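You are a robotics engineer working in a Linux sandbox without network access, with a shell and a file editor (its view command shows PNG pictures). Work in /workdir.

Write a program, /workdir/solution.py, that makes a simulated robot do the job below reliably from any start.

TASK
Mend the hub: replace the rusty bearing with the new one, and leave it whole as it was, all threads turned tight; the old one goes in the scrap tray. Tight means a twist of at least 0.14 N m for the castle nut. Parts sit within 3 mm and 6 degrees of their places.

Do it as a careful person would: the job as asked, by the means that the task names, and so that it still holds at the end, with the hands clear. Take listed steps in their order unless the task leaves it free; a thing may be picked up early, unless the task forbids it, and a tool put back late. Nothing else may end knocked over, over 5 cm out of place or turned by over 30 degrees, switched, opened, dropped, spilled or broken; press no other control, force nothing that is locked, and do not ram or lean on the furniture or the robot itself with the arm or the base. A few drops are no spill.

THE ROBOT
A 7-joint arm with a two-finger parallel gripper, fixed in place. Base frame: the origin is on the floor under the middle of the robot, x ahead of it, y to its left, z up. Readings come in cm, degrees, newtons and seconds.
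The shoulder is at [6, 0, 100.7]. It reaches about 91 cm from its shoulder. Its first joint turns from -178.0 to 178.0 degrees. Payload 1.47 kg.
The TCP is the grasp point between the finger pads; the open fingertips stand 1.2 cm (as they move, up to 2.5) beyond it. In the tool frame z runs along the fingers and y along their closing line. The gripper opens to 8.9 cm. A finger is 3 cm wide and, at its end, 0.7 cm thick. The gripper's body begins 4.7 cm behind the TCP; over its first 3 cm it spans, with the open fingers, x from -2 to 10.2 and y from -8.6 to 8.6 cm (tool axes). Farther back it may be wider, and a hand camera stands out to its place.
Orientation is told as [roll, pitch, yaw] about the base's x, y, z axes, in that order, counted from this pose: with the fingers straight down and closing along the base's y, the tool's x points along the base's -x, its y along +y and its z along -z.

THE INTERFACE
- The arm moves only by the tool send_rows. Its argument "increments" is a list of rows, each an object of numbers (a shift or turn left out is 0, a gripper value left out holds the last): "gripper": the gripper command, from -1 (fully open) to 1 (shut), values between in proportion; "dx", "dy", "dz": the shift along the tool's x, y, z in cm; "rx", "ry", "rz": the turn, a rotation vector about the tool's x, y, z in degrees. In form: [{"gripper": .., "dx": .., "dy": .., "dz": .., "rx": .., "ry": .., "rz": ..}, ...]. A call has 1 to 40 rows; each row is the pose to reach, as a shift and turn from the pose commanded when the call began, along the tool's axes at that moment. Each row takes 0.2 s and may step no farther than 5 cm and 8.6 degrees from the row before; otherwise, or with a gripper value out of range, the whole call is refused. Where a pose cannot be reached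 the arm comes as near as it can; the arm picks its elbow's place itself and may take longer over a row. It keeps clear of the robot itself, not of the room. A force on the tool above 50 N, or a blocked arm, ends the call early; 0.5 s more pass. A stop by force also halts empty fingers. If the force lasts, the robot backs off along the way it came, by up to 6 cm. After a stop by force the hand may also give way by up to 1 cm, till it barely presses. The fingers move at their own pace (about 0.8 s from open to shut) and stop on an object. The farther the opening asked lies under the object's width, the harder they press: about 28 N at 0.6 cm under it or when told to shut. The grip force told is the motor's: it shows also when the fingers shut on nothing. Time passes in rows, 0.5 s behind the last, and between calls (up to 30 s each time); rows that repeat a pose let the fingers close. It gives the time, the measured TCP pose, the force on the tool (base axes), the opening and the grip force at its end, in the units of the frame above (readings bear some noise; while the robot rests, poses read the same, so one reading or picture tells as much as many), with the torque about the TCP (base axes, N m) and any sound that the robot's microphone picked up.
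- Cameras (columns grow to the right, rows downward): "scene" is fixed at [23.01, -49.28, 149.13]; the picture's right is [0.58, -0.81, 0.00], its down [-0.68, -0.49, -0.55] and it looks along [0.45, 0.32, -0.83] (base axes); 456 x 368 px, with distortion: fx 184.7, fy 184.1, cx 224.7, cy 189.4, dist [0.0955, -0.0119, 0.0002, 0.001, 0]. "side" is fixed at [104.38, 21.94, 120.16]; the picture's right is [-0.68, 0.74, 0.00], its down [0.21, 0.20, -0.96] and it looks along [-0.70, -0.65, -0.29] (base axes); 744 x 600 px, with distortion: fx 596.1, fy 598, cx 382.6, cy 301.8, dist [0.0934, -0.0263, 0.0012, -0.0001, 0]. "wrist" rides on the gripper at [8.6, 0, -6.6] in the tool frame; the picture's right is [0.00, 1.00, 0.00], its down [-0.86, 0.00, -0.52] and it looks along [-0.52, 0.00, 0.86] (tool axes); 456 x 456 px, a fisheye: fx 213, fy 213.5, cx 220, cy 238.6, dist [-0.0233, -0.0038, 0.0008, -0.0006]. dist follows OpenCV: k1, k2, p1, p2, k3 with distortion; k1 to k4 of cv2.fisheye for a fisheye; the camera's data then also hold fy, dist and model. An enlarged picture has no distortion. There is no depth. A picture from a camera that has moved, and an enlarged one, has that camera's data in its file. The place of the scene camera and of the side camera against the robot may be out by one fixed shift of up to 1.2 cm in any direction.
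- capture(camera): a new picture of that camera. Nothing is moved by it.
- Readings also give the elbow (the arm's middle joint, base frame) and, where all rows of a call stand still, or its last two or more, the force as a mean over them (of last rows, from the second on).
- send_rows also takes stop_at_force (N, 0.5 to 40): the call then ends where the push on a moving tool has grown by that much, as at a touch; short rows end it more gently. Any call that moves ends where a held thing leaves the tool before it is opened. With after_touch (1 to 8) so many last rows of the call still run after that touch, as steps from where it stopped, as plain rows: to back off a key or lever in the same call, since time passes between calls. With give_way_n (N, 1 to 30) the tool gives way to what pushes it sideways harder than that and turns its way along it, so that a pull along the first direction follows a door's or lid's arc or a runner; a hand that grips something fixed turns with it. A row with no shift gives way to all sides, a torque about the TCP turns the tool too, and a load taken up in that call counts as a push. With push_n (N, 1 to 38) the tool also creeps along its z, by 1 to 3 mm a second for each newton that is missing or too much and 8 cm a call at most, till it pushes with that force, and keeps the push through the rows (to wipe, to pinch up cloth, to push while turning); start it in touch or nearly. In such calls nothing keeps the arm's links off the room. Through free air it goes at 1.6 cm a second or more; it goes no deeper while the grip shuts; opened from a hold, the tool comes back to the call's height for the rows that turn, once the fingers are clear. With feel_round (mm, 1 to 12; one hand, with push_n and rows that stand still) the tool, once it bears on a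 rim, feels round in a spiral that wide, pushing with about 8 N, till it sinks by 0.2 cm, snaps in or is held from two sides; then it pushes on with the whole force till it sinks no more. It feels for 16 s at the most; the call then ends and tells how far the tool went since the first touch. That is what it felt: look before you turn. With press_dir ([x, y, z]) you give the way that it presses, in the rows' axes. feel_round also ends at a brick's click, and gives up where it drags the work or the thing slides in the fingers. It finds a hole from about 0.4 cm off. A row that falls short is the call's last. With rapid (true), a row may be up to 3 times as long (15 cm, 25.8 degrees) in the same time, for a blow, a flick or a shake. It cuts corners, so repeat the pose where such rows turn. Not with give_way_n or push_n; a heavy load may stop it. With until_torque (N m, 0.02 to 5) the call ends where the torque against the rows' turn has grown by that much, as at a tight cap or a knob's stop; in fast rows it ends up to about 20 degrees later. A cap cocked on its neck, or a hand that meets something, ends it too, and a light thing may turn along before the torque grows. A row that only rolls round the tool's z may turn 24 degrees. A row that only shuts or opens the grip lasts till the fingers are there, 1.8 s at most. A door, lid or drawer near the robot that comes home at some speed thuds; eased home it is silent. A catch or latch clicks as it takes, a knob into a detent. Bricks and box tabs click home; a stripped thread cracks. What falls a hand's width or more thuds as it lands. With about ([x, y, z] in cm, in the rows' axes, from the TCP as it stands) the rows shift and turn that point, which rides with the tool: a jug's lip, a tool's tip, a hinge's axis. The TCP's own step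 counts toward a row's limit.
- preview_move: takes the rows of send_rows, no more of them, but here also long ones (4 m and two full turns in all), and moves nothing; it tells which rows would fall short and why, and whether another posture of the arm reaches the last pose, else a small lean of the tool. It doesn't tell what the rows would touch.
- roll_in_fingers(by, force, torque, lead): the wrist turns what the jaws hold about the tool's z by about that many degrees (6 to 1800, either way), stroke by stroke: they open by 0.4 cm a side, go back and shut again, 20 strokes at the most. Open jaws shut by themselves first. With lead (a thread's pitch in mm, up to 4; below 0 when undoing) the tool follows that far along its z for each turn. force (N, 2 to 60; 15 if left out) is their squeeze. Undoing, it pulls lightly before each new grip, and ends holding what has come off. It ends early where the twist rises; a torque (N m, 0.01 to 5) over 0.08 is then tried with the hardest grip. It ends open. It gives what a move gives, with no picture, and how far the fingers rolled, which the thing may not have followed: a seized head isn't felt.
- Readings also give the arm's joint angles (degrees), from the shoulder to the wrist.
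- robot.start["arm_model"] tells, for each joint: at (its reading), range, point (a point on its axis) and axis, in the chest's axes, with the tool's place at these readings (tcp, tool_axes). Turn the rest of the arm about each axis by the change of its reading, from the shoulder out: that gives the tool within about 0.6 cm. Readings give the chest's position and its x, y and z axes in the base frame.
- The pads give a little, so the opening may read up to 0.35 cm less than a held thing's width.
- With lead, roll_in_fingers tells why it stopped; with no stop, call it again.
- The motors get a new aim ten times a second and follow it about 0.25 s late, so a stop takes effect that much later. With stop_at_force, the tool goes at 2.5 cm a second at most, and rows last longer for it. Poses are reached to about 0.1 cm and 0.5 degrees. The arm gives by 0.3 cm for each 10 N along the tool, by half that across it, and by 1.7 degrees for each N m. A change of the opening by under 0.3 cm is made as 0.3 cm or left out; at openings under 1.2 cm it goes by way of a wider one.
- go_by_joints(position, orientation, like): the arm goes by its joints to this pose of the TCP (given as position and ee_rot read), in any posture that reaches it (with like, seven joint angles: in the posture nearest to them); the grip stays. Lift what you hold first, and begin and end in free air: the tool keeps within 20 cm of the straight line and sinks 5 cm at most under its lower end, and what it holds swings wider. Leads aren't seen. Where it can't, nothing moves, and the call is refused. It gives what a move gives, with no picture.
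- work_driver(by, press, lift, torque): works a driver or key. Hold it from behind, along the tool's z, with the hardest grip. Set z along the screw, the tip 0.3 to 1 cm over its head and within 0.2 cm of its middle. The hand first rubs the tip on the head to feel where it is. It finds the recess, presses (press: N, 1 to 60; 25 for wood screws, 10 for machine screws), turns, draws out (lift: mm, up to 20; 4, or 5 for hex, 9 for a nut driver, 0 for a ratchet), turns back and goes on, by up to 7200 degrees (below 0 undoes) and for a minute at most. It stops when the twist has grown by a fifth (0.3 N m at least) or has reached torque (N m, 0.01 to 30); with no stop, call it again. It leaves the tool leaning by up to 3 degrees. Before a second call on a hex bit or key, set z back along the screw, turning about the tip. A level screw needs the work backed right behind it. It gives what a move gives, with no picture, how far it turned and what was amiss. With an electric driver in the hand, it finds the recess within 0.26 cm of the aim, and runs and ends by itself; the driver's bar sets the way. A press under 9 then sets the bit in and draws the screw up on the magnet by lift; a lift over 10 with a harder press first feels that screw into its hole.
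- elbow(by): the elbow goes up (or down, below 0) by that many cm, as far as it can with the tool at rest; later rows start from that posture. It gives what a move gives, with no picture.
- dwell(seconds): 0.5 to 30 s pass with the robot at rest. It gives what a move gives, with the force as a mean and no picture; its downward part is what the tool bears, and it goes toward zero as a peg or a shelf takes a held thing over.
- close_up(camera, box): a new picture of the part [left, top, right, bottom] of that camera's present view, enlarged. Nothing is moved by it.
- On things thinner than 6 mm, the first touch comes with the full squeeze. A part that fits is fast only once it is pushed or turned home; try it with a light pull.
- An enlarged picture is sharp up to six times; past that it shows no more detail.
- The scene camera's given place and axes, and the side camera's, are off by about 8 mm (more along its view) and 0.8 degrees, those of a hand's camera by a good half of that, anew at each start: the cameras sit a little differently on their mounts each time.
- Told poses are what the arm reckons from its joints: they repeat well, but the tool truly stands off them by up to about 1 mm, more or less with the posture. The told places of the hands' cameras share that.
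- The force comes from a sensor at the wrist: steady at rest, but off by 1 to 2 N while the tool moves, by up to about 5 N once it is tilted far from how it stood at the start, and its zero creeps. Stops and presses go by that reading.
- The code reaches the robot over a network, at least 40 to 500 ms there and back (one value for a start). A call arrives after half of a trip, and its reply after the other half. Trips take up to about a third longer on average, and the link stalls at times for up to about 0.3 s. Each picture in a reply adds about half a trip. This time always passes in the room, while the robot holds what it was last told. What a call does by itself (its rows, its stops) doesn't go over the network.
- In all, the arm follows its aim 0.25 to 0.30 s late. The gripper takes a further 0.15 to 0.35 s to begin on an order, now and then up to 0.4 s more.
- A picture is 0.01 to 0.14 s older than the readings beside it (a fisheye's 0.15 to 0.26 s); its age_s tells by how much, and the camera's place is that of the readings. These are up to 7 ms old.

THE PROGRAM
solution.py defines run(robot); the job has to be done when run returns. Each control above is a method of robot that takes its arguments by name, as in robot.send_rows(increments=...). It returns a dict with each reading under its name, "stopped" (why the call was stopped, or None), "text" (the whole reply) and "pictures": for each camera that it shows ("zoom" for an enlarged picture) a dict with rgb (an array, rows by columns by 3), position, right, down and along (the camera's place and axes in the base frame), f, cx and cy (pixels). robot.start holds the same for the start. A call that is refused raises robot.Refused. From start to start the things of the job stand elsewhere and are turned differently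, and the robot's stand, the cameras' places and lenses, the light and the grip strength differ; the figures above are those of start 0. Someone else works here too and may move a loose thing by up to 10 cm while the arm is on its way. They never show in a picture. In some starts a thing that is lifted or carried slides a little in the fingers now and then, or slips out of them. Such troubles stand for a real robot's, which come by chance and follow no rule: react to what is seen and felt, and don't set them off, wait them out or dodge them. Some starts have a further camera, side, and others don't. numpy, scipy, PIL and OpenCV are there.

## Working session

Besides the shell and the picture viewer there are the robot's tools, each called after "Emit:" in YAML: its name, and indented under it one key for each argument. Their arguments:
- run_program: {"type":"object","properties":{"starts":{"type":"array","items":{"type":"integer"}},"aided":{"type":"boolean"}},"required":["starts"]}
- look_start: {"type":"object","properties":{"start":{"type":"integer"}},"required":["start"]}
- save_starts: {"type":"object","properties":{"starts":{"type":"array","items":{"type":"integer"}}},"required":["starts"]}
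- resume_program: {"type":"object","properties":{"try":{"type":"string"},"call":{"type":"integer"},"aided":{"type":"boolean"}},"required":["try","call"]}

Start 0 reads:
t: 0.0
position: [39.01, 3.32, 108.07]
ee_rot: [0.1, 0.0, 0.0]
wrist_force: [0.0, 0.0, 0.0]
wrist_torque: [0.0, 0.0, 0.0]
grip_width: 8.88
finger_force: 0.1
joint angles: [74.8, -47.9, -43.9, 122.7, -31.0, 94.9, -141.0]
elbow: [4.51, -19.51, 123.2]
chest position: [-0.0, 0.0, 100.69]
chest axes: [[1.0, 0.0, 0.0], [0.0, 1.0, 0.0], [0.0, 0.0, 1.0]]
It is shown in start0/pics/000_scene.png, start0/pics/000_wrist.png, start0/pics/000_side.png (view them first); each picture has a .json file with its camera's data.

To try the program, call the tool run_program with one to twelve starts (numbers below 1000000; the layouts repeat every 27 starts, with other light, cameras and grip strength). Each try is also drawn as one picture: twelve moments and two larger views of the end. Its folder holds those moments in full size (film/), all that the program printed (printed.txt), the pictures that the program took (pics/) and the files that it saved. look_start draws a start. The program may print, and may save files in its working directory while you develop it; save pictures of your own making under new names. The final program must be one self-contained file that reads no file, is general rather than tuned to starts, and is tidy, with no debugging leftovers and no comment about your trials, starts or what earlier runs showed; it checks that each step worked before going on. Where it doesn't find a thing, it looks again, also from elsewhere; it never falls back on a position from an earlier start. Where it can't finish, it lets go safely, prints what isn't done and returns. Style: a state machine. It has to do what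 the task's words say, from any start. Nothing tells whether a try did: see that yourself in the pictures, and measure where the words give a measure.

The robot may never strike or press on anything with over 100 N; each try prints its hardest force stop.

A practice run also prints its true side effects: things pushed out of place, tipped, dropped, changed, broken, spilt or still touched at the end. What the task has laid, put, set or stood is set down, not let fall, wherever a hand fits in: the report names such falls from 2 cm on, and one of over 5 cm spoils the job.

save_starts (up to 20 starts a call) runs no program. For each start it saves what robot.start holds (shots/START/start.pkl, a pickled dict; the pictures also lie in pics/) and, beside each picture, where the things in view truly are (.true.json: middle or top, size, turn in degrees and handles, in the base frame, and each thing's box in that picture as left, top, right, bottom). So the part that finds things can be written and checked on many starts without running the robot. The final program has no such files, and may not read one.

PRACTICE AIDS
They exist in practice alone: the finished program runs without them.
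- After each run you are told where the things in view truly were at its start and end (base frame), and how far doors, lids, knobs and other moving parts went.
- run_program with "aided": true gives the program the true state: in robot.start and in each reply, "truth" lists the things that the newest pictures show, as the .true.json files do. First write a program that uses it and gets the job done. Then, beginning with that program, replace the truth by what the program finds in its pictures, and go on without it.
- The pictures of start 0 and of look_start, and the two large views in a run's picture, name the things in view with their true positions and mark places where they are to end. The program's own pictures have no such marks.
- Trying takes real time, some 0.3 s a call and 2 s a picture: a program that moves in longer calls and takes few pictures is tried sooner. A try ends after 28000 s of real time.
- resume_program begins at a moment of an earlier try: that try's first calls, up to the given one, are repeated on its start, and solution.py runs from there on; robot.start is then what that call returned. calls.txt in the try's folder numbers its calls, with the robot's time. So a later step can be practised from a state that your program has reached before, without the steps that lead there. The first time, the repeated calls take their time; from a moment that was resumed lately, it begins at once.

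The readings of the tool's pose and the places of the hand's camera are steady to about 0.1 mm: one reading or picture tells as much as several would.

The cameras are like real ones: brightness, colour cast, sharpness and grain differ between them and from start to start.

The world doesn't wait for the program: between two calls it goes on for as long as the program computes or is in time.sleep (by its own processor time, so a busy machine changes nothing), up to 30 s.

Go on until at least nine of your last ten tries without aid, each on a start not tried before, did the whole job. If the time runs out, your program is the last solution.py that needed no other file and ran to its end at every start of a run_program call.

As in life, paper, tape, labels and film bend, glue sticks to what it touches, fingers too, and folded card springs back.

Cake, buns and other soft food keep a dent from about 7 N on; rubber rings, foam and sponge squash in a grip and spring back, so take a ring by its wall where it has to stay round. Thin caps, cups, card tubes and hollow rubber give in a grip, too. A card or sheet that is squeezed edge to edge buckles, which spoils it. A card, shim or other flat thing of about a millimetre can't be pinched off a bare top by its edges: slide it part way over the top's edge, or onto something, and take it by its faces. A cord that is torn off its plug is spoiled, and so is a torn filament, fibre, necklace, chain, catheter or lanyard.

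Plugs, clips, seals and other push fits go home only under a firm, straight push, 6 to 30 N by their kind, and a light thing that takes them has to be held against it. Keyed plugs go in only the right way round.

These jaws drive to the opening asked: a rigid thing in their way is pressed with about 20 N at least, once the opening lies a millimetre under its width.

```bash
cd /workdir; ls -laR . | head -50; cat start0/pics/*.json; python3 -c "import cv2, scipy, numpy; print(cv2.__version__, scipy.__version__, numpy.__version__)"; nproc; free -g
```

```text
.:
total 16
drwxr-xr-x  4 agent agent 4096 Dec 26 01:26 .
drwxr-xr-x 22 root  root  4096 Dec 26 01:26 ..
drwxr-xr-x  2 agent agent 4096 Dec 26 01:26 pics
drwxr-xr-x  3 agent agent 4096 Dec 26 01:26 start0

./pics:
total 8
drwxr-xr-x 2 agent agent 4096 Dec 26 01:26 .
drwxr-xr-x 4 agent agent 4096 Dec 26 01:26 ..

./start0:
total 12
drwxr-xr-x 3 agent agent 4096 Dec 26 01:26 .
drwxr-xr-x 4 agent agent 4096 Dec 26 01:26 ..
drwxr-xr-x 2 agent agent 4096 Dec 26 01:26 pics

./start0/pics:
total 1072
drwxr-xr-x 2 agent agent   4096 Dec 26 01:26 .
drwxr-xr-x 3 agent agent   4096 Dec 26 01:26 ..
-rw-r--r-- 1 agent agent    273 Jan  1  1970 000_scene.json
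-rw-r--r-- 1 agent agent 245307 Jan  1  1970 000_scene.png
-rw-r--r-- 1 agent agent    276 Jan  1  1970 000_side.json
-rw-r--r-- 1 agent agent 561028 Jan  1  1970 000_side.png
-rw-r--r-- 1 agent agent    270 Jan  1  1970 000_wrist.json
-rw-r--r-- 1 agent agent 268668 Jan  1  1970 000_wrist.png
{"position": [23.01, -49.28, 149.13], "right": [0.5825, -0.8128, 0.0], "down": [-0.6781, -0.486, -0.5514], "along": [0.4482, 0.3212, -0.8342], "f": 184.7, "cx": 224.7, "cy": 189.4, "fy": 184.1, "dist": [0.0955, -0.0119, 0.0002, 0.001, 0], "model": "radial", "age_s": 0.044}{"position": [104.38, 21.94, 120.16], "right": [-0.6773, 0.7357, 0.0], "down": [0.2142, 0.1971, -0.9567], "along": [-0.7039, -0.6479, -0.2911], "f": 596.1, "cx": 382.6, "cy": 301.8, "fy": 598.0, "dist": [0.0934, -0.0263, 0.0012, -0.0001, 0], "model": "radial", "age_s": 0.046}{"position": [30.35, 3.32, 114.7], "right": [-0.0002, 1.0, 0.0008], "down": [0.8552, -0.0002, 0.5183], "along": [0.5183, 0.0007, -0.8552], "f": 213.0, "cx": 220.0, "cy": 238.6, "fy": 213.5, "dist": [-0.0233, -0.0038, 0.0008, -0.0006], "model": "fisheye", "age_s": 0.226}4.12.0 1.16.1 2.3.5
2
               total        used        free      shared  buff/cache   available
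Mem:               3           0           3           0           0           3
Swap:              0           0           0
```

View /workdir/start0/pics/000_scene.png

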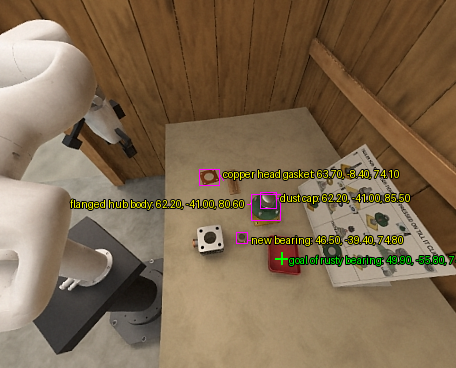

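View /workdir/start0/pics/000_wrist.png

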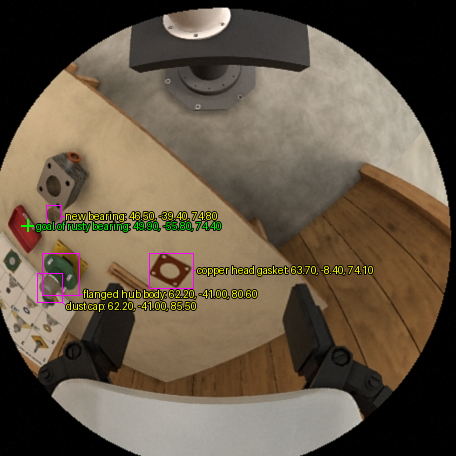

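View /workdir/start0/pics/000_side.png

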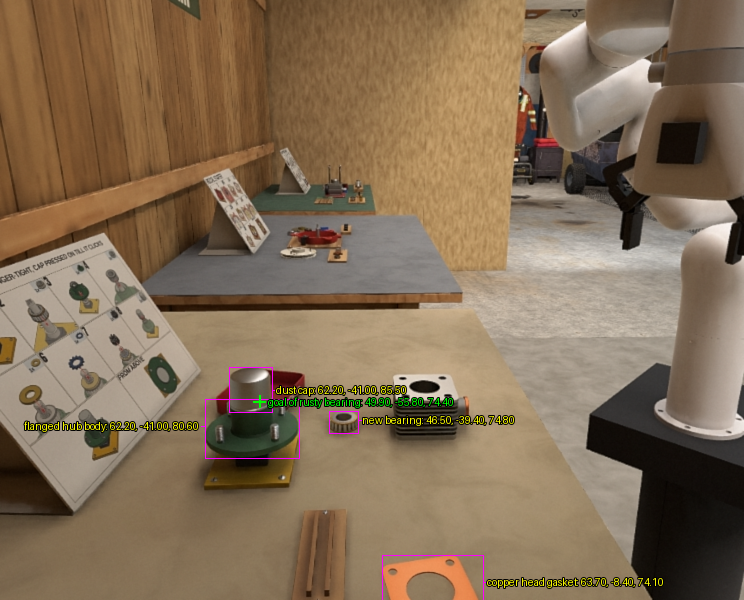

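Emit:
save_starts:
  starts: [0,1,2,3,4,5,6,7,8,9,10,11,12,13]

```text
shots/0: start.pkl, pics/000_scene.true.json, pics/000_wrist.true.json, pics/000_side.true.json
shots/1: start.pkl, pics/000_scene.true.json, pics/000_wrist.true.json, pics/000_side.true.json
shots/2: start.pkl, pics/000_scene.true.json, pics/000_wrist.true.json, pics/000_side.true.json
shots/3: start.pkl, pics/000_scene.true.json, pics/000_wrist.true.json, pics/000_side.true.json
shots/4: start.pkl, pics/000_scene.true.json, pics/000_wrist.true.json, pics/000_side.true.json
shots/5: start.pkl, pics/000_scene.true.json, pics/000_wrist.true.json, pics/000_side.true.json
shots/6: start.pkl, pics/000_scene.true.json, pics/000_wrist.true.json, pics/000_side.true.json
shots/7: start.pkl, pics/000_scene.true.json, pics/000_wrist.true.json, pics/000_side.true.json
shots/8: start.pkl, pics/000_scene.true.json, pics/000_wrist.true.json, pics/000_side.true.json
shots/9: start.pkl, pics/000_scene.true.json, pics/000_wrist.true.json, pics/000_side.true.json
shots/10: start.pkl, pics/000_scene.true.json, pics/000_wrist.true.json, pics/000_side.true.json
shots/11: start.pkl, pics/000_scene.true.json, pics/000_wrist.true.json, pics/000_side.true.json
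shots/12: start.pkl, pics/000_scene.true.json, pics/000_wrist.true.json, pics/000_side.true.json
shots/13: start.pkl, pics/000_scene.true.json, pics/000_wrist.true.json, pics/000_side.true.json
```

Emit:
save_starts:
  starts: [14,15,16,17,18,19,20,21,22,23,24,25,26]

```text
shots/14: start.pkl, pics/000_scene.true.json, pics/000_wrist.true.json, pics/000_side.true.json
shots/15: start.pkl, pics/000_scene.true.json, pics/000_wrist.true.json, pics/000_side.true.json
shots/16: start.pkl, pics/000_scene.true.json, pics/000_wrist.true.json, pics/000_side.true.json
shots/17: start.pkl, pics/000_scene.true.json, pics/000_wrist.true.json, pics/000_side.true.json
shots/18: start.pkl, pics/000_scene.true.json, pics/000_wrist.true.json, pics/000_side.true.json
shots/19: start.pkl, pics/000_scene.true.json, pics/000_wrist.true.json, pics/000_side.true.json
shots/20: start.pkl, pics/000_scene.true.json, pics/000_wrist.true.json, pics/000_side.true.json
shots/21: start.pkl, pics/000_scene.true.json, pics/000_wrist.true.json, pics/000_side.true.json
shots/22: start.pkl, pics/000_scene.true.json, pics/000_wrist.true.json, pics/000_side.true.json
shots/23: start.pkl, pics/000_scene.true.json, pics/000_wrist.true.json, pics/000_side.true.json
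shots/24: start.pkl, pics/000_scene.true.json, pics/000_wrist.true.json, pics/000_side.true.json
shots/25: start.pkl, pics/000_scene.true.json, pics/000_wrist.true.json, pics/000_side.true.json
shots/26: start.pkl, pics/000_scene.true.json, pics/000_wrist.true.json, pics/000_side.true.json
```

```bash
cd /workdir; ls shots/0 shots/0/pics; cat shots/0/pics/*.true.json; python3 -c "
import pickle
d=pickle.load(open('shots/0/start.pkl','rb'))
for k,v in d.items():
    if k=='pictures':
        for c,p in v.items():
            print(c,{a:(b if a!='rgb' else b.shape) for a,b in p.items()})
    else: print(k,':',v)
"
```

```text
shots/0:
pics
start.pkl

shots/0/pics:
000_scene.json
000_scene.png
000_scene.true.json
000_side.json
000_side.png
000_side.true.json
000_wrist.json
000_wrist.png
000_wrist.true.json
{"time_s": 0.0, "things": [{"name": "new bearing", "centre": [46.5, -39.4, 74.8], "size": [4.6, 4.6, 1.6], "yaw": -29.0, "tilt": 0, "foot_top_z": [74.0, 75.6], "box": [236, 232, 247, 243]}, {"name": "flanged hub body", "centre": [62.2, -41.0, 80.6], "size": [12.4, 12.4, 6.5], "yaw": -135.0, "tilt": 0, "foot_top_z": [77.4, 83.9], "box": [251, 194, 280, 220]}, {"name": "dust cap", "centre": [62.2, -41.0, 85.5], "size": [5.5, 5.3, 4.4], "yaw": -135.0, "tilt": 0, "foot_top_z": [83.3, 87.7], "box": [260, 192, 276, 208]}, {"name": "scrap", "top": [49.9, -55.8, 74.4], "size": [12.4, 10.4], "yaw": -151.0}, {"name": "copper head gasket", "centre": [63.7, -8.4, 74.1], "size": [8.3, 8.3, 0.2], "yaw": -125.0, "tilt": 0, "foot_top_z": [74.0, 74.1], "box": [199, 169, 219, 185]}]}{"time_s": 0.0, "things": [{"name": "new bearing", "centre": [46.5, -39.4, 74.8], "size": [4.6, 4.6, 1.6], "yaw": -29.0, "tilt": 0, "foot_top_z": [74.0, 75.6], "box": [329, 411, 358, 433]}, {"name": "flanged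 hub body", "centre": [62.2, -41.0, 80.6], "size": [12.4, 12.4, 6.5], "yaw": -135.0, "tilt": 0, "foot_top_z": [77.4, 83.9], "box": [205, 399, 299, 458]}, {"name": "dust cap", "centre": [62.2, -41.0, 85.5], "size": [5.5, 5.3, 4.4], "yaw": -135.0, "tilt": 0, "foot_top_z": [83.3, 87.7], "box": [229, 367, 272, 412]}, {"name": "scrap", "top": [49.9, -55.8, 74.4], "size": [12.4, 10.4], "yaw": -151.0}, {"name": "copper head gasket", "centre": [63.7, -8.4, 74.1], "size": [8.3, 8.3, 0.2], "yaw": -125.0, "tilt": 0, "foot_top_z": [74.0, 74.1], "box": [382, 555, 483, 613]}]}{"time_s": 0.0, "things": [{"name": "new bearing", "centre": [46.5, -39.4, 74.8], "size": [4.6, 4.6, 1.6], "yaw": -29.0, "tilt": 0, "foot_top_z": [74.0, 75.6], "box": [46, 205, 61, 224]}, {"name": "flanged hub body", "centre": [62.2, -41.0, 80.6], "size": [12.4, 12.4, 6.5], "yaw": -135.0, "tilt": 0, "foot_top_z": [77.4, 83.9], "box": [42, 253, 79, 295]}, {"name": "dust cap", "centre": [62.2, -41.0, 85.5], "size": [5.5, 5.3, 4.4], "yaw": -135.0, "tilt": 0, "foot_top_z": [83.3, 87.7], "box": [37, 273, 62, 302]}, {"name": "scrap", "top": [49.9, -55.8, 74.4], "size": [12.4, 10.4], "yaw": -151.0}, {"name": "copper head gasket", "centre": [63.7, -8.4, 74.1], "size": [8.3, 8.3, 0.2], "yaw": -125.0, "tilt": 0, "foot_top_z": [74.0, 74.1], "box": [149, 253, 193, 288]}]}stopped : None
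text : t: 0.0
position: [39.01, 3.32, 108.07]
ee_rot: [0.1, 0.0, 0.0]
wrist_force: [0.0, 0.0, 0.0]
wrist_torque: [0.0, 0.0, 0.0]
grip_width: 8.88
finger_force: 0.1
joint angles: [74.8, -47.9, -43.9, 122.7, -31.0, 94.9, -141.0]
elbow: [4.51, -19.51, 123.2]
chest position: [-0.0, 0.0, 100.69]
chest axes: [[1.0, 0.0, 0.0], [0.0, 1.0, 0.0], [0.0, 0.0, 1.0]]
t : 0.0
position : [39.01, 3.32, 108.07]
ee_rot : [0.1, 0.0, 0.0]
wrist_force : [0.0, 0.0, 0.0]
wrist_torque : [0.0, 0.0, 0.0]
grip_width : 8.88
finger_force : 0.1
joint angles : [74.8, -47.9, -43.9, 122.7, -31.0, 94.9, -141.0]
elbow : [4.51, -19.51, 123.2]
chest position : [-0.0, 0.0, 100.69]
chest axes : [[1.0, 0.0, 0.0], [0.0, 1.0, 0.0], [0.0, 0.0, 1.0]]
scene {'position': array([ 23.01, -49.28, 149.13]), 'right': array([ 0.5825, -0.8128,  0.    ]), 'down': array([-0.6781, -0.486 , -0.5514]), 'along': array([ 0.4482,  0.3212, -0.8342]), 'f': 184.7, 'cx': 224.7, 'cy': 189.4, 'fy': 184.1, 'dist': array([ 0.0955, -0.0119,  0.0002,  0.001 ,  0.    ]), 'model': 'radial', 'age_s': 0.044, 'rgb': (368, 456, 3)}
wrist {'position': array([ 30.35,   3.32, 114.7 ]), 'right': array([-2.e-04,  1.e+00,  8.e-04]), 'down': array([ 8.552e-01, -2.000e-04,  5.183e-01]), 'along': array([ 5.183e-01,  7.000e-04, -8.552e-01]), 'f': 213.0, 'cx': 220.0, 'cy': 238.6, 'fy': 213.5, 'dist': array([-0.0233, -0.0038,  0.0008, -0.0006]), 'model': 'fisheye', 'age_s': 0.226, 'rgb': (456, 456, 3)}
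side {'position': array([104.38,  21.94, 120.16]), 'right': array([-0.6773,  0.7357,  0.    ]), 'down': array([ 0.2142,  0.1971, -0.9567]), 'along': array([-0.7039, -0.6479, -0.2911]), 'f': 596.1, 'cx': 382.6, 'cy': 301.8, 'fy': 598.0, 'dist': array([ 0.0934, -0.0263,  0.0012, -0.0001,  0.    ]), 'model': 'radial', 'age_s': 0.046, 'rgb': (600, 744, 3)}
arm_model : {'at': [74.8, -47.86, -43.88, 122.75, -31.03, 94.91, -141.04], 'range': [[-175.0, 175.0], [-116.0, 118.0], [-175.0, 175.0], [-3.0, 181.0], [-175.0, 175.0], [-95.0, 178.0], [-175.0, 175.0]], 'point': [[6.0, 0.0, 0.0], [6.0, 0.0, 0.0], [0.3, -20.97, 19.66], [4.48, -19.47, 22.47], [33.07, -1.48, 32.04], [33.07, -1.48, 32.04], [38.99, 3.31, 22.35]], 'axis': [[0.0, 0.0, 1.0], [-0.965, 0.2623, 0.0], [-0.1945, -0.7155, 0.671], [-0.5735, 0.6379, 0.514], [0.7745, 0.6266, 0.0865], [-0.6291, 0.7774, 0.0006], [0.0004, 0.0011, -1.0]], 'slides': [False, False, False, False, False, False, False], 'tcp': [38.99, 3.33, 7.37], 'tool_axes': [[-1.0, -0.0004, -0.0004], [-0.0004, 1.0, 0.0011], [0.0004, 0.0011, -1.0]]}
```

```bash
cd /workdir; python3 -c "
import pickle,json,glob
for s in range(27):
    d=pickle.load(open(f'shots/{s}/start.pkl','rb'))
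    th={}
    for f in glob.glob(f'shots/{s}/pics/*.true.json'):
        for t in json.load(open(f))['things']: th[t['name']]=t
    print(s,d['position'],d['ee_rot'],d['chest position'],list(d['pictures']),d['pictures']['scene']['position'],d['pictures']['scene']['rgb'].shape)
    for n,t in th.items(): print('     ',n,t.get('centre',t.get('top')),t['size'],t['yaw'],t.get('foot_top_z'))
"
python3 -c "
import cv2,numpy as np
ims=[cv2.resize(cv2.imread(f'/workdir/shots/{s}/pics/000_scene.png'),(456,368)) for s in range(27)]
for k in range(3):
    cv2.imwrite(f'/workdir/pics/m{k}.png',np.vstack([np.hstack(ims[k*9+r*3:k*9+r*3+3]) for r in range(3)]))
"
```

```text
0 [39.01, 3.32, 108.07] [0.1, 0.0, 0.0] [-0.0, 0.0, 100.69] ['scene', 'wrist', 'side'] [ 23.01 -49.28 149.13] (368, 456, 3)
      new bearing [46.5, -39.4, 74.8] [4.6, 4.6, 1.6] -29.0 [74.0, 75.6]
      flanged hub body [62.2, -41.0, 80.6] [12.4, 12.4, 6.5] -135.0 [77.4, 83.9]
      dust cap [62.2, -41.0, 85.5] [5.5, 5.3, 4.4] -135.0 [83.3, 87.7]
      scrap [49.9, -55.8, 74.4] [12.4, 10.4] -151.0 None
      copper head gasket [63.7, -8.4, 74.1] [8.3, 8.3, 0.2] -125.0 [74.0, 74.1]
1 [26.27, 42.87, 111.22] [0.0, 0.0, 0.0] [0.01, -0.0, 100.7] ['scene', 'wrist', 'side'] [ 39.69 -47.88 134.34] (368, 456, 3)
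      new bearing [47.9, 24.8, 74.8] [4.6, 4.6, 1.6] -8.0 [74.0, 75.6]
      flanged hub body [63.0, 25.0, 80.6] [12.4, 12.4, 6.5] -90.0 [77.4, 83.9]
      dust cap [63.0, 25.0, 85.5] [5.5, 5.3, 4.4] -90.0 [83.3, 87.7]
      scrap [59.1, 4.2, 74.4] [12.4, 10.4] -163.0 None
      copper head gasket [41.0, 49.0, 74.1] [8.3, 8.3, 0.2] -80.0 [74.0, 74.1]
2 [44.41, 14.2, 113.31] [0.1, -0.1, -0.1] [-0.01, 0.01, 100.71] ['scene', 'wrist', 'side'] [ 22.38  63.   134.  ] (368, 456, 3)
      new bearing [56.4, -12.6, 74.8] [4.6, 4.6, 1.6] 94.0 [74.0, 75.6]
      flanged hub body [63.0, 5.0, 80.6] [12.4, 12.4, 6.5] -90.0 [77.4, 83.9]
      dust cap [63.0, 5.0, 85.5] [5.5, 5.3, 4.4] -90.0 [83.3, 87.7]
      scrap [68.1, -23.1, 74.4] [12.4, 10.4] -99.0 None
      finned cylinder [37.0, -5.0, 77.3] [11.4, 8.9, 6.6] 0.0 [74.0, 80.6]
      copper head gasket [41.0, 29.0, 74.1] [8.3, 8.3, 0.2] -80.0 [74.0, 74.1]
3 [39.43, -26.09, 115.53] [0.0, 0.0, -0.1] [0.0, -0.02, 100.68] ['scene', 'wrist', 'side'] [  5.76 -49.05 149.07] (368, 456, 3)
      new bearing [45.3, -53.9, 74.8] [4.6, 4.6, 1.6] 53.0 [74.0, 75.6]
      flanged hub body [58.7, -44.5, 80.6] [12.4, 12.4, 6.5] -135.0 [77.4, 83.9]
      dust cap [58.7, -44.5, 85.5] [5.5, 5.3, 4.4] -135.0 [83.3, 87.7]
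      scrap [33.1, -60.2, 74.4] [12.4, 10.4] -139.0 None
      finned cylinder [33.2, -33.3, 77.3] [11.4, 8.9, 6.6] -45.0 [74.0, 80.6]
4 [19.1, -32.91, 108.58] [0.0, 0.0, 0.0] [-0.01, -0.01, 100.68] ['scene', 'wrist', 'side'] [ 22.29 -63.9  133.03] (368, 456, 3)
      new bearing [35.8, -45.8, 74.8] [4.6, 4.6, 1.6] 92.0 [74.0, 75.6]
      flanged hub body [62.2, -33.9, 80.6] [12.4, 12.4, 6.5] -135.0 [77.4, 83.9]
      dust cap [62.2, -33.9, 85.5] [5.5, 5.3, 4.4] -135.0 [83.3, 87.7]
      scrap [49.2, -53.6, 74.4] [12.4, 10.4] -132.0 None
      finned cylinder [36.8, -22.6, 77.3] [11.4, 8.9, 6.6] -45.0 [74.0, 80.6]
5 [29.3, -40.8, 112.05] [0.0, 0.1, -0.1] [0.0, 0.01, 100.7] ['scene', 'wrist', 'side'] [ 39.97 -63.71 133.12] (368, 456, 3)
      new bearing [55.9, -35.7, 74.8] [4.6, 4.6, 1.6] -148.0 [74.0, 75.6]
      flanged hub body [65.8, -30.4, 80.6] [12.4, 12.4, 6.5] -135.0 [77.4, 83.9]
      dust cap [65.8, -30.4, 85.5] [5.5, 5.3, 4.4] -135.0 [83.3, 87.7]
      scrap [44.4, -42.9, 74.4] [12.4, 10.4] -145.0 None
      scrap tray [44.4, -42.9, 75.5] [13.0, 11.0, 3.0] -145.0 [74.0, 77.0]
      finned cylinder [40.3, -19.1, 77.3] [11.4, 8.9, 6.6] -45.0 [74.0, 80.6]
6 [37.52, -16.28, 115.43] [0.0, 0.0, -0.1] [-0.01, -0.0, 100.7] ['scene', 'wrist', 'side'] [ 23.82 -63.8  134.43] (368, 456, 3)
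      new bearing [65.6, 17.2, 74.8] [4.6, 4.6, 1.6] -65.0 [74.0, 75.6]
      flanged hub body [63.0, 30.0, 80.6] [12.4, 12.4, 6.5] -90.0 [77.4, 83.9]
      dust cap [63.0, 30.0, 85.5] [5.5, 5.3, 4.4] -90.0 [83.3, 87.7]
      scrap [58.9, 5.8, 74.4] [12.4, 10.4] 85.0 None
7 [38.5, -10.05, 114.01] [0.0, -0.1, 0.0] [-0.0, 0.01, 100.71] ['scene', 'wrist', 'side'] [ 22.6   62.84 134.81] (368, 456, 3)
      new bearing [37.9, -49.6, 74.8] [4.6, 4.6, 1.6] 101.0 [74.0, 75.6]
      flanged hub body [65.8, -30.4, 80.6] [12.4, 12.4, 6.5] -135.0 [77.4, 83.9]
      dust cap [65.8, -30.4, 85.5] [5.5, 5.3, 4.4] -135.0 [83.3, 87.7]
      scrap [55.1, -49.4, 74.4] [12.4, 10.4] -135.0 None
      finned cylinder [40.3, -19.1, 77.3] [11.4, 8.9, 6.6] -45.0 [74.0, 80.6]
8 [39.5, 35.95, 106.21] [0.0, 0.0, 0.0] [-0.01, 0.02, 100.7] ['scene', 'wrist', 'side'] [ 39.77 -63.31 133.5 ] (368, 456, 3)
      new bearing [48.8, 1.0, 74.8] [4.6, 4.6, 1.6] 144.0 [74.0, 75.6]
      flanged hub body [63.0, 20.0, 80.6] [12.4, 12.4, 6.5] -90.0 [77.4, 83.9]
      dust cap [63.0, 20.0, 85.5] [5.5, 5.3, 4.4] -90.0 [83.3, 87.7]
      scrap [64.8, -10.7, 74.4] [12.4, 10.4] -63.0 None
      copper head gasket [41.0, 44.0, 74.1] [8.3, 8.3, 0.2] -80.0 [74.0, 74.1]
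      finned cylinder [37.0, 10.0, 77.3] [11.4, 8.9, 6.6] 0.0 [74.0, 80.6]
9 [39.16, -0.47, 108.41] [0.1, 0.0, 0.0] [-0.0, 0.0, 100.69] ['scene', 'wrist', 'side'] [ 39.6   63.83 149.13] (368, 456, 3)
      new bearing [48.9, -0.2, 74.8] [4.6, 4.6, 1.6] 79.0 [74.0, 75.6]
      flanged hub body [63.0, 10.0, 80.6] [12.4, 12.4, 6.5] -90.0 [77.4, 83.9]
      dust cap [63.0, 10.0, 85.5] [5.5, 5.3, 4.4] -90.0 [83.3, 87.7]
      scrap [59.7, -11.9, 74.4] [12.4, 10.4] 163.0 None
      finned cylinder [37.0, 0.0, 77.3] [11.4, 8.9, 6.6] 0.0 [74.0, 80.6]
      scrap tray [59.7, -11.9, 75.5] [13.0, 11.0, 3.0] 163.0 [74.0, 77.0]
10 [24.51, -27.61, 111.32] [0.0, 0.0, 0.0] [-0.0, 0.0, 100.72] ['scene', 'wrist', 'side'] [  6.27 -63.89 133.48] (368, 456, 3)
      new bearing [43.8, -31.6, 74.8] [4.6, 4.6, 1.6] -38.0 [74.0, 75.6]
      flanged hub body [65.8, -30.4, 80.6] [12.4, 12.4, 6.5] -135.0 [77.4, 83.9]
      dust cap [65.8, -30.4, 85.5] [5.5, 5.3, 4.4] -135.0 [83.3, 87.7]
      scrap [55.3, -42.9, 74.4] [12.4, 10.4] -148.0 None
      finned cylinder [40.3, -19.1, 77.3] [11.4, 8.9, 6.6] -45.0 [74.0, 80.6]
11 [-22.84, -42.1, 107.85] [0.0, 0.0, 0.1] [0.0, -0.01, 100.7] ['scene', 'wrist', 'side'] [  4.5  -64.65 148.85] (368, 456, 3)
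      new bearing [12.4, -65.1, 74.8] [4.6, 4.6, 1.6] -44.0 [74.0, 75.6]
      flanged hub body [25.0, -63.0, 80.6] [12.4, 12.4, 6.5] -180.0 [77.4, 83.9]
      dust cap [25.0, -63.0, 85.5] [5.5, 5.3, 4.4] -180.0 [83.3, 87.7]
      scrap [-0.4, -55.1, 74.4] [12.4, 10.4] -15.0 None
      scrap tray [-0.4, -55.1, 75.5] [13.0, 11.0, 3.0] -15.0 [74.0, 77.0]
12 [39.08, 2.25, 114.41] [-0.1, 0.2, -0.1] [-0.0, 0.03, 100.69] ['scene', 'wrist', 'side'] [ 22.47  48.43 149.46] (368, 456, 3)
      new bearing [53.7, 5.4, 74.8] [4.6, 4.6, 1.6] 170.0 [74.0, 75.6]
      flanged hub body [63.0, 20.0, 80.6] [12.4, 12.4, 6.5] -90.0 [77.4, 83.9]
      dust cap [63.0, 20.0, 85.5] [5.5, 5.3, 4.4] -90.0 [83.3, 87.7]
      scrap [68.5, 4.4, 74.4] [12.4, 10.4] 59.0 None
      finned cylinder [37.0, 10.0, 77.3] [11.4, 8.9, 6.6] 0.0 [74.0, 80.6]
13 [14.11, -43.53, 109.29] [-0.1, 0.0, 0.0] [0.0, -0.01, 100.7] ['scene', 'wrist', 'side'] [ 39.66 -63.73 149.19] (368, 456, 3)
      new bearing [39.8, -40.1, 74.8] [4.6, 4.6, 1.6] 76.0 [74.0, 75.6]
      flanged hub body [58.7, -37.5, 80.6] [12.4, 12.4, 6.5] -135.0 [77.4, 83.9]
      dust cap [58.7, -37.5, 85.5] [5.5, 5.3, 4.4] -135.0 [83.3, 87.7]
      scrap [48.5, -49.2, 74.4] [12.4, 10.4] 116.0 None
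      finned cylinder [33.2, -26.2, 77.3] [11.4, 8.9, 6.6] -45.0 [74.0, 80.6]
14 [48.12, -22.53, 111.69] [0.0, 0.0, 0.0] [-0.0, 0.0, 100.71] ['scene', 'wrist', 'side'] [  5.99  48.47 149.65] (368, 456, 3)
      new bearing [56.6, -21.2, 74.8] [4.6, 4.6, 1.6] 90.0 [74.0, 75.6]
      flanged hub body [69.3, -26.9, 80.6] [12.4, 12.4, 6.5] -135.0 [77.4, 83.9]
      dust cap [69.3, -26.9, 85.5] [5.5, 5.3, 4.4] -135.0 [83.3, 87.7]
      scrap [47.7, -42.9, 74.4] [12.4, 10.4] -140.0 None
      finned cylinder [43.8, -15.6, 77.3] [11.4, 8.9, 6.6] -45.0 [74.0, 80.6]
      scrap tray [47.7, -42.9, 75.5] [13.0, 11.0, 3.0] -140.0 [74.0, 77.0]
15 [40.51, -1.49, 112.64] [0.0, 0.0, 0.0] [0.02, -0.0, 100.69] ['scene', 'wrist', 'side'] [ 40.54 -63.17 133.82] (368, 456, 3)
      new bearing [59.4, 11.4, 74.8] [4.6, 4.6, 1.6] -65.0 [74.0, 75.6]
      flanged hub body [68.0, 25.0, 80.6] [12.4, 12.4, 6.5] -90.0 [77.4, 83.9]
      dust cap [68.0, 25.0, 85.5] [5.5, 5.3, 4.4] -90.0 [83.3, 87.7]
      scrap [67.2, -3.3, 74.4] [12.4, 10.4] -42.0 None
      finned cylinder [42.0, 15.0, 77.3] [11.4, 8.9, 6.6] 0.0 [74.0, 80.6]
16 [40.43, 1.47, 115.56] [0.1, -0.2, -0.2] [0.01, 0.0, 100.72] ['scene', 'wrist', 'side'] [  5.63  48.63 149.34] (368, 456, 3)
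      new bearing [50.1, -47.4, 74.8] [4.6, 4.6, 1.6] 62.0 [74.0, 75.6]
      flanged hub body [62.2, -41.0, 80.6] [12.4, 12.4, 6.5] -135.0 [77.4, 83.9]
      dust cap [62.2, -41.0, 85.5] [5.5, 5.3, 4.4] -135.0 [83.3, 87.7]
      scrap [31.0, -52.5, 74.4] [12.4, 10.4] 135.0 None
17 [11.27, -36.63, 107.15] [0.0, 0.0, 0.0] [0.0, 0.01, 100.7] ['scene', 'wrist', 'side'] [ 22.44 -63.34 133.51] (368, 456, 3)
      new bearing [45.9, -41.7, 74.8] [4.6, 4.6, 1.6] 106.0 [74.0, 75.6]
      flanged hub body [65.8, -30.4, 80.6] [12.4, 12.4, 6.5] -135.0 [77.4, 83.9]
      dust cap [65.8, -30.4, 85.5] [5.5, 5.3, 4.4] -135.0 [83.3, 87.7]
      scrap [58.8, -47.3, 74.4] [12.4, 10.4] -127.0 None
18 [38.18, 8.81, 115.59] [0.0, -0.1, 0.0] [-0.01, 0.0, 100.71] ['scene', 'wrist', 'side'] [ 22.33 -63.08 133.89] (368, 456, 3)
      new bearing [48.1, -7.6, 74.8] [4.6, 4.6, 1.6] -155.0 [74.0, 75.6]
      flanged hub body [63.0, 25.0, 80.6] [12.4, 12.4, 6.5] -90.0 [77.4, 83.9]
      dust cap [63.0, 25.0, 85.5] [5.5, 5.3, 4.4] -90.0 [83.3, 87.7]
      scrap [64.3, 1.1, 74.4] [12.4, 10.4] -131.0 None
      finned cylinder [37.0, 15.0, 77.3] [11.4, 8.9, 6.6] 0.0 [74.0, 80.6]
19 [36.06, 25.02, 110.6] [0.0, 0.0, 0.0] [0.0, 0.0, 100.71] ['scene', 'wrist', 'side'] [ 40.38  48.19 133.74] (368, 456, 3)
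      new bearing [52.8, 7.1, 74.8] [4.6, 4.6, 1.6] 33.0 [74.0, 75.6]
      flanged hub body [63.0, 20.0, 80.6] [12.4, 12.4, 6.5] -90.0 [77.4, 83.9]
      dust cap [63.0, 20.0, 85.5] [5.5, 5.3, 4.4] -90.0 [83.3, 87.7]
      scrap [64.7, -3.6, 74.4] [12.4, 10.4] -175.0 None
      finned cylinder [37.0, 10.0, 77.3] [11.4, 8.9, 6.6] 0.0 [74.0, 80.6]
      copper head gasket [41.0, 44.0, 74.1] [8.3, 8.3, 0.2] -80.0 [74.0, 74.1]
20 [37.57, -10.94, 106.86] [0.0, -0.1, -0.1] [-0.01, -0.01, 100.7] ['scene', 'wrist', 'side'] [ 39.44 -62.95 134.26] (368, 456, 3)
      new bearing [47.6, -2.3, 74.8] [4.6, 4.6, 1.6] 4.0 [74.0, 75.6]
      flanged hub body [63.0, 20.0, 80.6] [12.4, 12.4, 6.5] -90.0 [77.4, 83.9]
      dust cap [63.0, 20.0, 85.5] [5.5, 5.3, 4.4] -90.0 [83.3, 87.7]
      scrap [60.9, 2.3, 74.4] [12.4, 10.4] 101.0 None
      finned cylinder [37.0, 10.0, 77.3] [11.4, 8.9, 6.6] 0.0 [74.0, 80.6]
      scrap tray [60.9, 2.3, 75.5] [13.0, 11.0, 3.0] 101.0 [74.0, 77.0]
21 [45.11, -23.17, 113.9] [0.0, 0.0, -0.1] [0.01, -0.01, 100.7] ['scene', 'wrist', 'side'] [ 39.27  48.8  149.25] (368, 456, 3)
      new bearing [49.0, 3.4, 74.8] [4.6, 4.6, 1.6] -53.0 [74.0, 75.6]
      flanged hub body [63.0, 15.0, 80.6] [12.4, 12.4, 6.5] -90.0 [77.4, 83.9]
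      dust cap [63.0, 15.0, 85.5] [5.5, 5.3, 4.4] -90.0 [83.3, 87.7]
      scrap [60.7, -10.2, 74.4] [12.4, 10.4] -4.0 None
      scrap tray [60.7, -10.2, 75.5] [13.0, 11.0, 3.0] -4.0 [74.0, 77.0]
22 [37.68, 10.6, 111.21] [0.0, 0.0, 0.0] [-0.01, 0.01, 100.7] ['scene', 'wrist', 'side'] [  6.79  48.92 134.13] (368, 456, 3)
      new bearing [55.9, -32.7, 74.8] [4.6, 4.6, 1.6] 122.0 [74.0, 75.6]
      flanged hub body [69.3, -26.9, 80.6] [12.4, 12.4, 6.5] -135.0 [77.4, 83.9]
      dust cap [69.3, -26.9, 85.5] [5.5, 5.3, 4.4] -135.0 [83.3, 87.7]
      scrap [49.9, -47.3, 74.4] [12.4, 10.4] -118.0 None
      finned cylinder [43.8, -15.6, 77.3] [11.4, 8.9, 6.6] -45.0 [74.0, 80.6]
23 [16.64, -43.83, 115.59] [0.0, 0.0, 0.0] [-0.01, -0.0, 100.71] ['scene', 'wrist', 'side'] [ 22.29 -63.87 149.09] (368, 456, 3)
      new bearing [49.9, -30.4, 74.8] [4.6, 4.6, 1.6] 164.0 [74.0, 75.6]
      flanged hub body [58.7, -37.5, 80.6] [12.4, 12.4, 6.5] -135.0 [77.4, 83.9]
      dust cap [58.7, -37.5, 85.5] [5.5, 5.3, 4.4] -135.0 [83.3, 87.7]
      scrap [47.4, -55.3, 74.4] [12.4, 10.4] 145.0 None
24 [40.65, -14.07, 114.03] [0.1, 0.1, -0.1] [0.01, 0.0, 100.69] ['scene', 'wrist', 'side'] [ 23.08 -63.79 133.41] (368, 456, 3)
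      new bearing [51.1, -48.3, 74.8] [4.6, 4.6, 1.6] -43.0 [74.0, 75.6]
      flanged hub body [58.7, -37.5, 80.6] [12.4, 12.4, 6.5] -135.0 [77.4, 83.9]
      dust cap [58.7, -37.5, 85.5] [5.5, 5.3, 4.4] -135.0 [83.3, 87.7]
      scrap [35.2, -53.3, 74.4] [12.4, 10.4] -156.0 None
      finned cylinder [33.2, -26.2, 77.3] [11.4, 8.9, 6.6] -45.0 [74.0, 80.6]
25 [19.81, -42.28, 112.64] [0.0, 0.1, 0.3] [0.0, -0.01, 100.71] ['scene', 'wrist', 'side'] [ 22.32  62.8  134.64] (368, 456, 3)
      new bearing [53.8, -17.4, 74.8] [4.6, 4.6, 1.6] -36.0 [74.0, 75.6]
      flanged hub body [65.8, -30.4, 80.6] [12.4, 12.4, 6.5] -135.0 [77.4, 83.9]
      dust cap [65.8, -30.4, 85.5] [5.5, 5.3, 4.4] -135.0 [83.3, 87.7]
      scrap [50.1, -45.8, 74.4] [12.4, 10.4] -165.0 None
26 [42.63, 0.41, 108.38] [0.0, 0.0, -0.1] [-0.02, -0.01, 100.7] ['scene', 'wrist', 'side'] [ 22.66  63.17 133.88] (368, 456, 3)
      new bearing [67.7, 5.7, 74.8] [4.6, 4.6, 1.6] 29.0 [74.0, 75.6]
      flanged hub body [68.0, 25.0, 80.6] [12.4, 12.4, 6.5] -90.0 [77.4, 83.9]
      dust cap [68.0, 25.0, 85.5] [5.5, 5.3, 4.4] -90.0 [83.3, 87.7]
      scrap [59.3, -7.2, 74.4] [12.4, 10.4] -93.0 None
      finned cylinder [42.0, 15.0, 77.3] [11.4, 8.9, 6.6] 0.0 [74.0, 80.6]
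      scrap tray [59.3, -7.2, 75.5] [13.0, 11.0, 3.0] -93.0 [74.0, 77.0]
```

View /workdir/pics/m0.png

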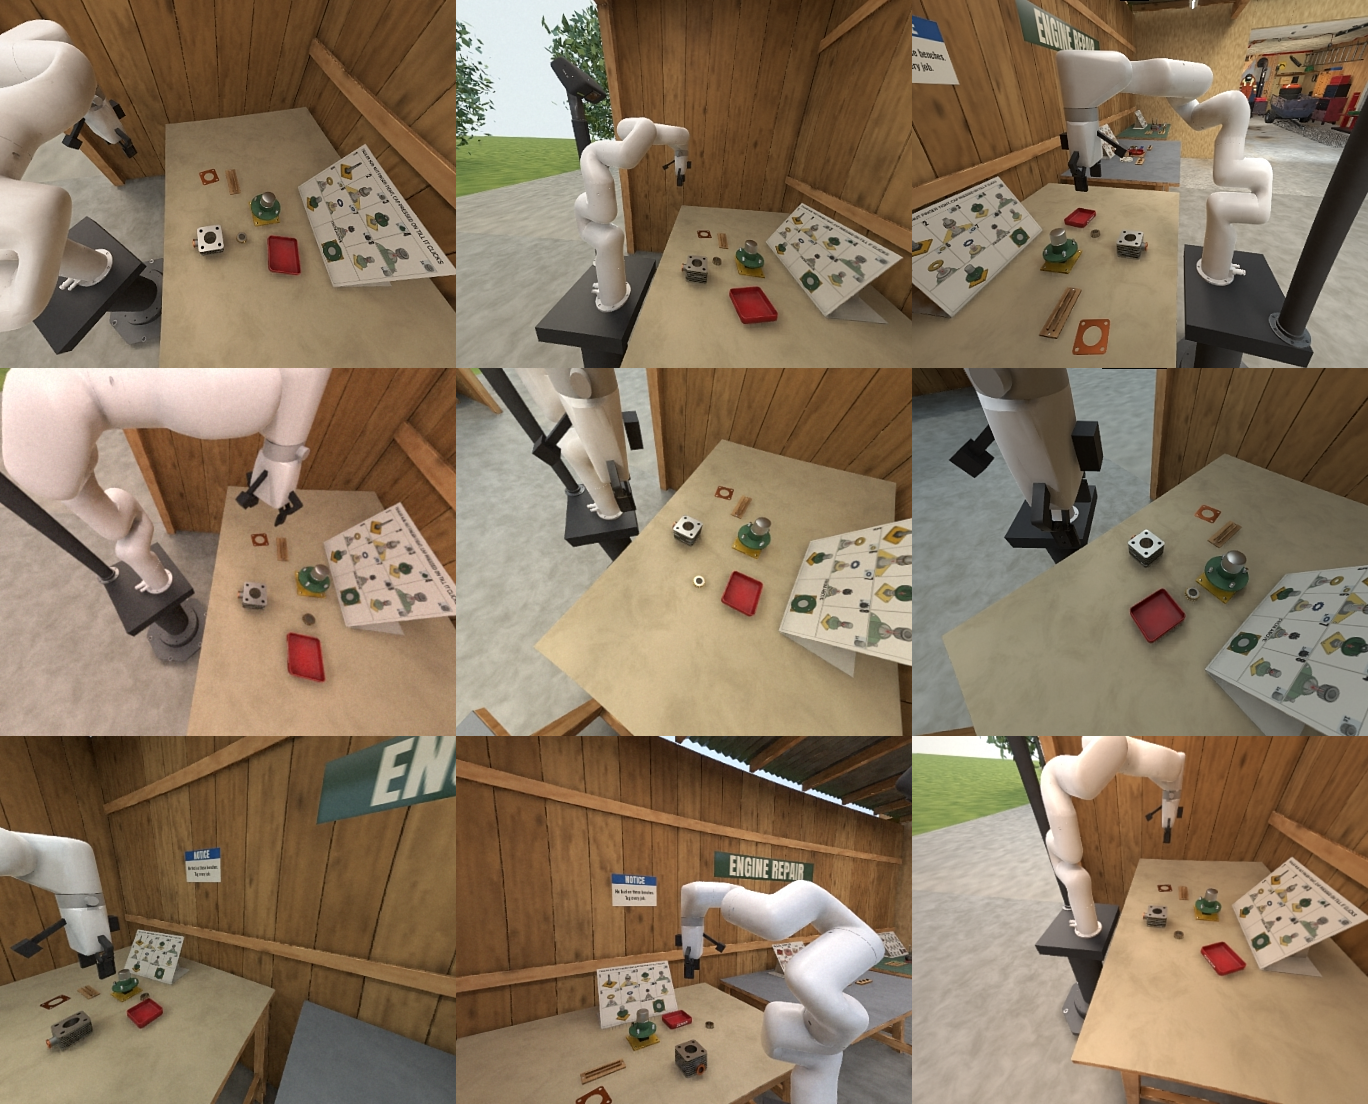

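View /workdir/pics/m1.png

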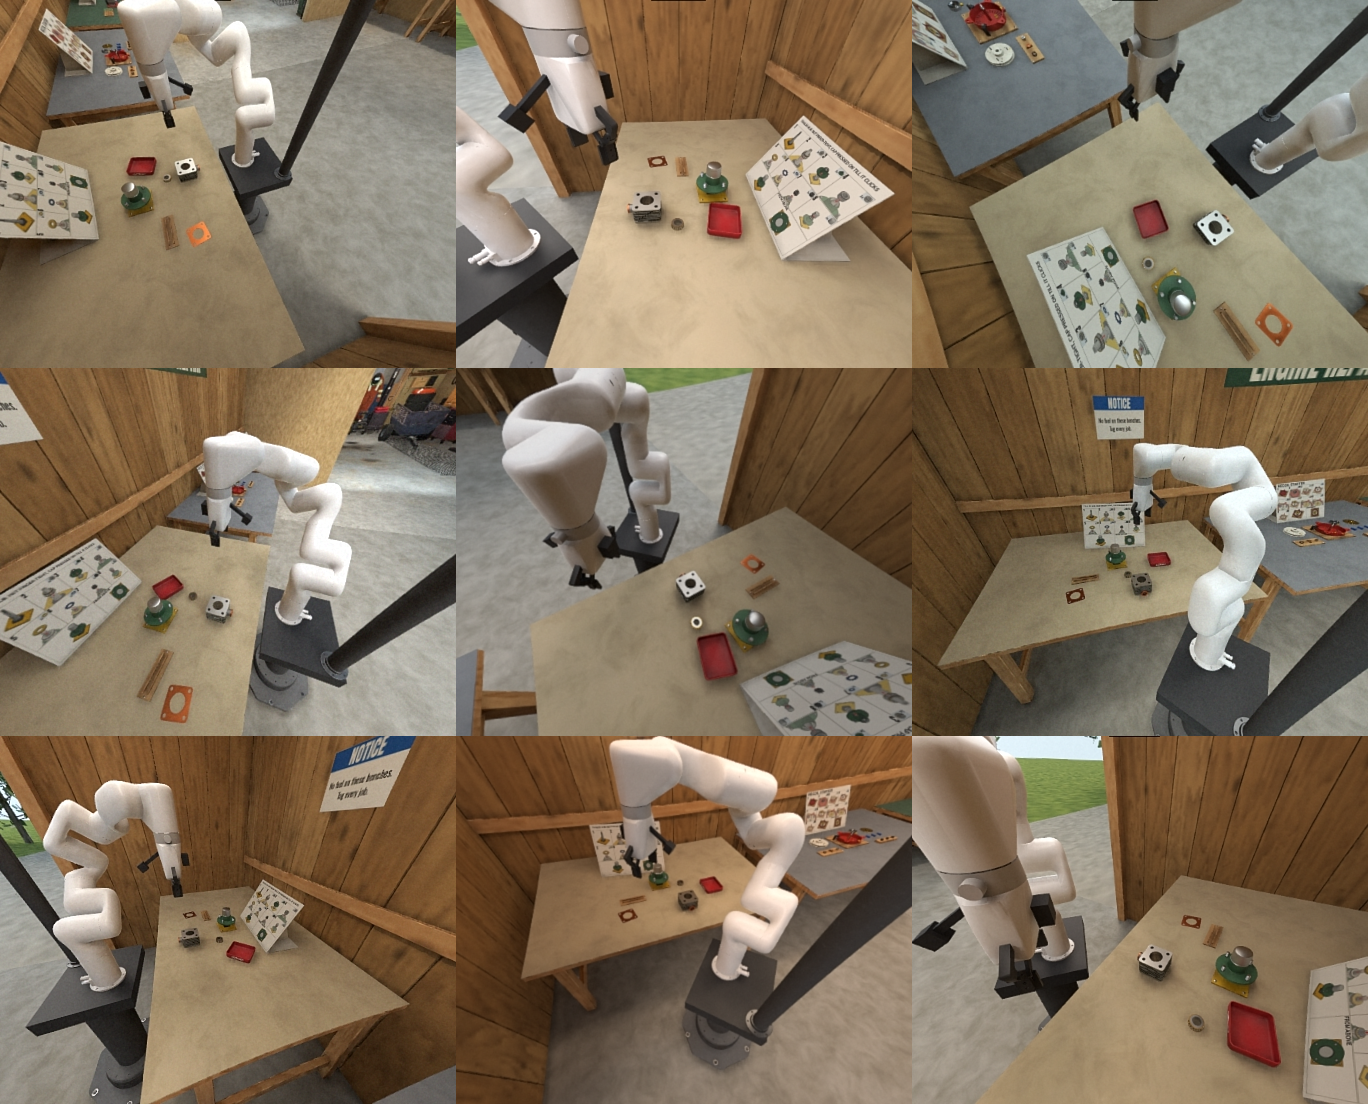

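```bash
mkdir -p /workdir/dev; cd /workdir; cat > dev/lib0.py <<'EOF'
import math
import numpy as np
import cv2
from scipy.spatial.transform import Rotation as Rot

R0 = np.diag([-1.0, 1.0, -1.0])

def rot_of(ee):
    return Rot.from_euler('xyz', ee, degrees=True).as_matrix() @ R0

def ee_of(R):
    return Rot.from_matrix(R @ R0.T).as_euler('xyz', degrees=True)

def down(yaw, pitch=0.0):
    return Rot.from_euler('z', yaw, degrees=True).as_matrix() @ Rot.from_euler('y', pitch, degrees=True).as_matrix() @ R0

class Arm:
    def __init__(s, robot):
        s.robot = robot
        s.last = robot.start
        s.p = np.array(robot.start['position'], float)
        s.R = rot_of(robot.start['ee_rot'])
        s.g = -1.0
    def sync(s):
        s.p = np.array(s.last['position'], float)
        s.R = rot_of(s.last['ee_rot'])
    def move(s, p=None, R=None, g=None, step=3.0, turn=7.0, hold=1, show=True, **kw):
        p = s.p if p is None else np.array(p, float)
        R = s.R if R is None else R
        if g is not None: s.g = g
        while True:
            d = s.R.T @ (p - s.p)
            rv = Rot.from_matrix(s.R.T @ R).as_rotvec(degrees=True)
            n = max(1, math.ceil(np.linalg.norm(d) / step), math.ceil(np.linalg.norm(rv) / turn))
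            m = min(n, 36)
            rows = []
            for i in list(range(1, m + 1)) + [m] * hold:
                a = i / n
                rows.append(dict(gripper=s.g, dx=d[0]*a, dy=d[1]*a, dz=d[2]*a, rx=rv[0]*a, ry=rv[1]*a, rz=rv[2]*a))
            s.last = s.robot.send_rows(increments=rows, **kw)
            if show: print('MOVE', np.round(p, 2), kw, '->', s.last['text'].replace('\n', ' | '))
            if s.last['stopped']:
                s.sync(); return s.last
            s.p = s.p + s.R @ (d * m / n)
            s.R = s.R @ Rot.from_rotvec(rv * m / n, degrees=True).as_matrix()
            if m == n: return s.last
EOF
cat dev/lib0.py > solution.py; cat >> solution.py <<'EOF'

def run(robot):
    a = Arm(robot)
    print([k for k in robot.start])
    r = robot.close_up(camera='side', box=[190, 350, 380, 500])
    print(r['text']); print({k:(v if k!='rgb' else v.shape) for k,v in r['pictures']['zoom'].items()})
    r = a.move([50, 20, 105], down(0, -10))
    print(list(r['pictures']))
    r = robot.capture(camera='wrist')
    r = a.move([62, 20, 108], down(0, -20))
    r = robot.capture(camera='wrist')
    r = robot.close_up(camera='wrist', box=[110, 130, 330, 350])
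    print(r['text']); print({k:(v if k!='rgb' else v.shape) for k,v in r['pictures']['zoom'].items()})
    r = robot.close_up(camera='wrist', box=[110, 180, 230, 300])
    r = robot.close_up(camera='wrist', box=[210, 180, 330, 300])
    r = a.move([63, 20, 95], down(0, 0))
    r = robot.capture(camera='wrist')
    r = robot.close_up(camera='wrist', box=[150, 160, 290, 300])
EOF
```

```text
(no output)
```

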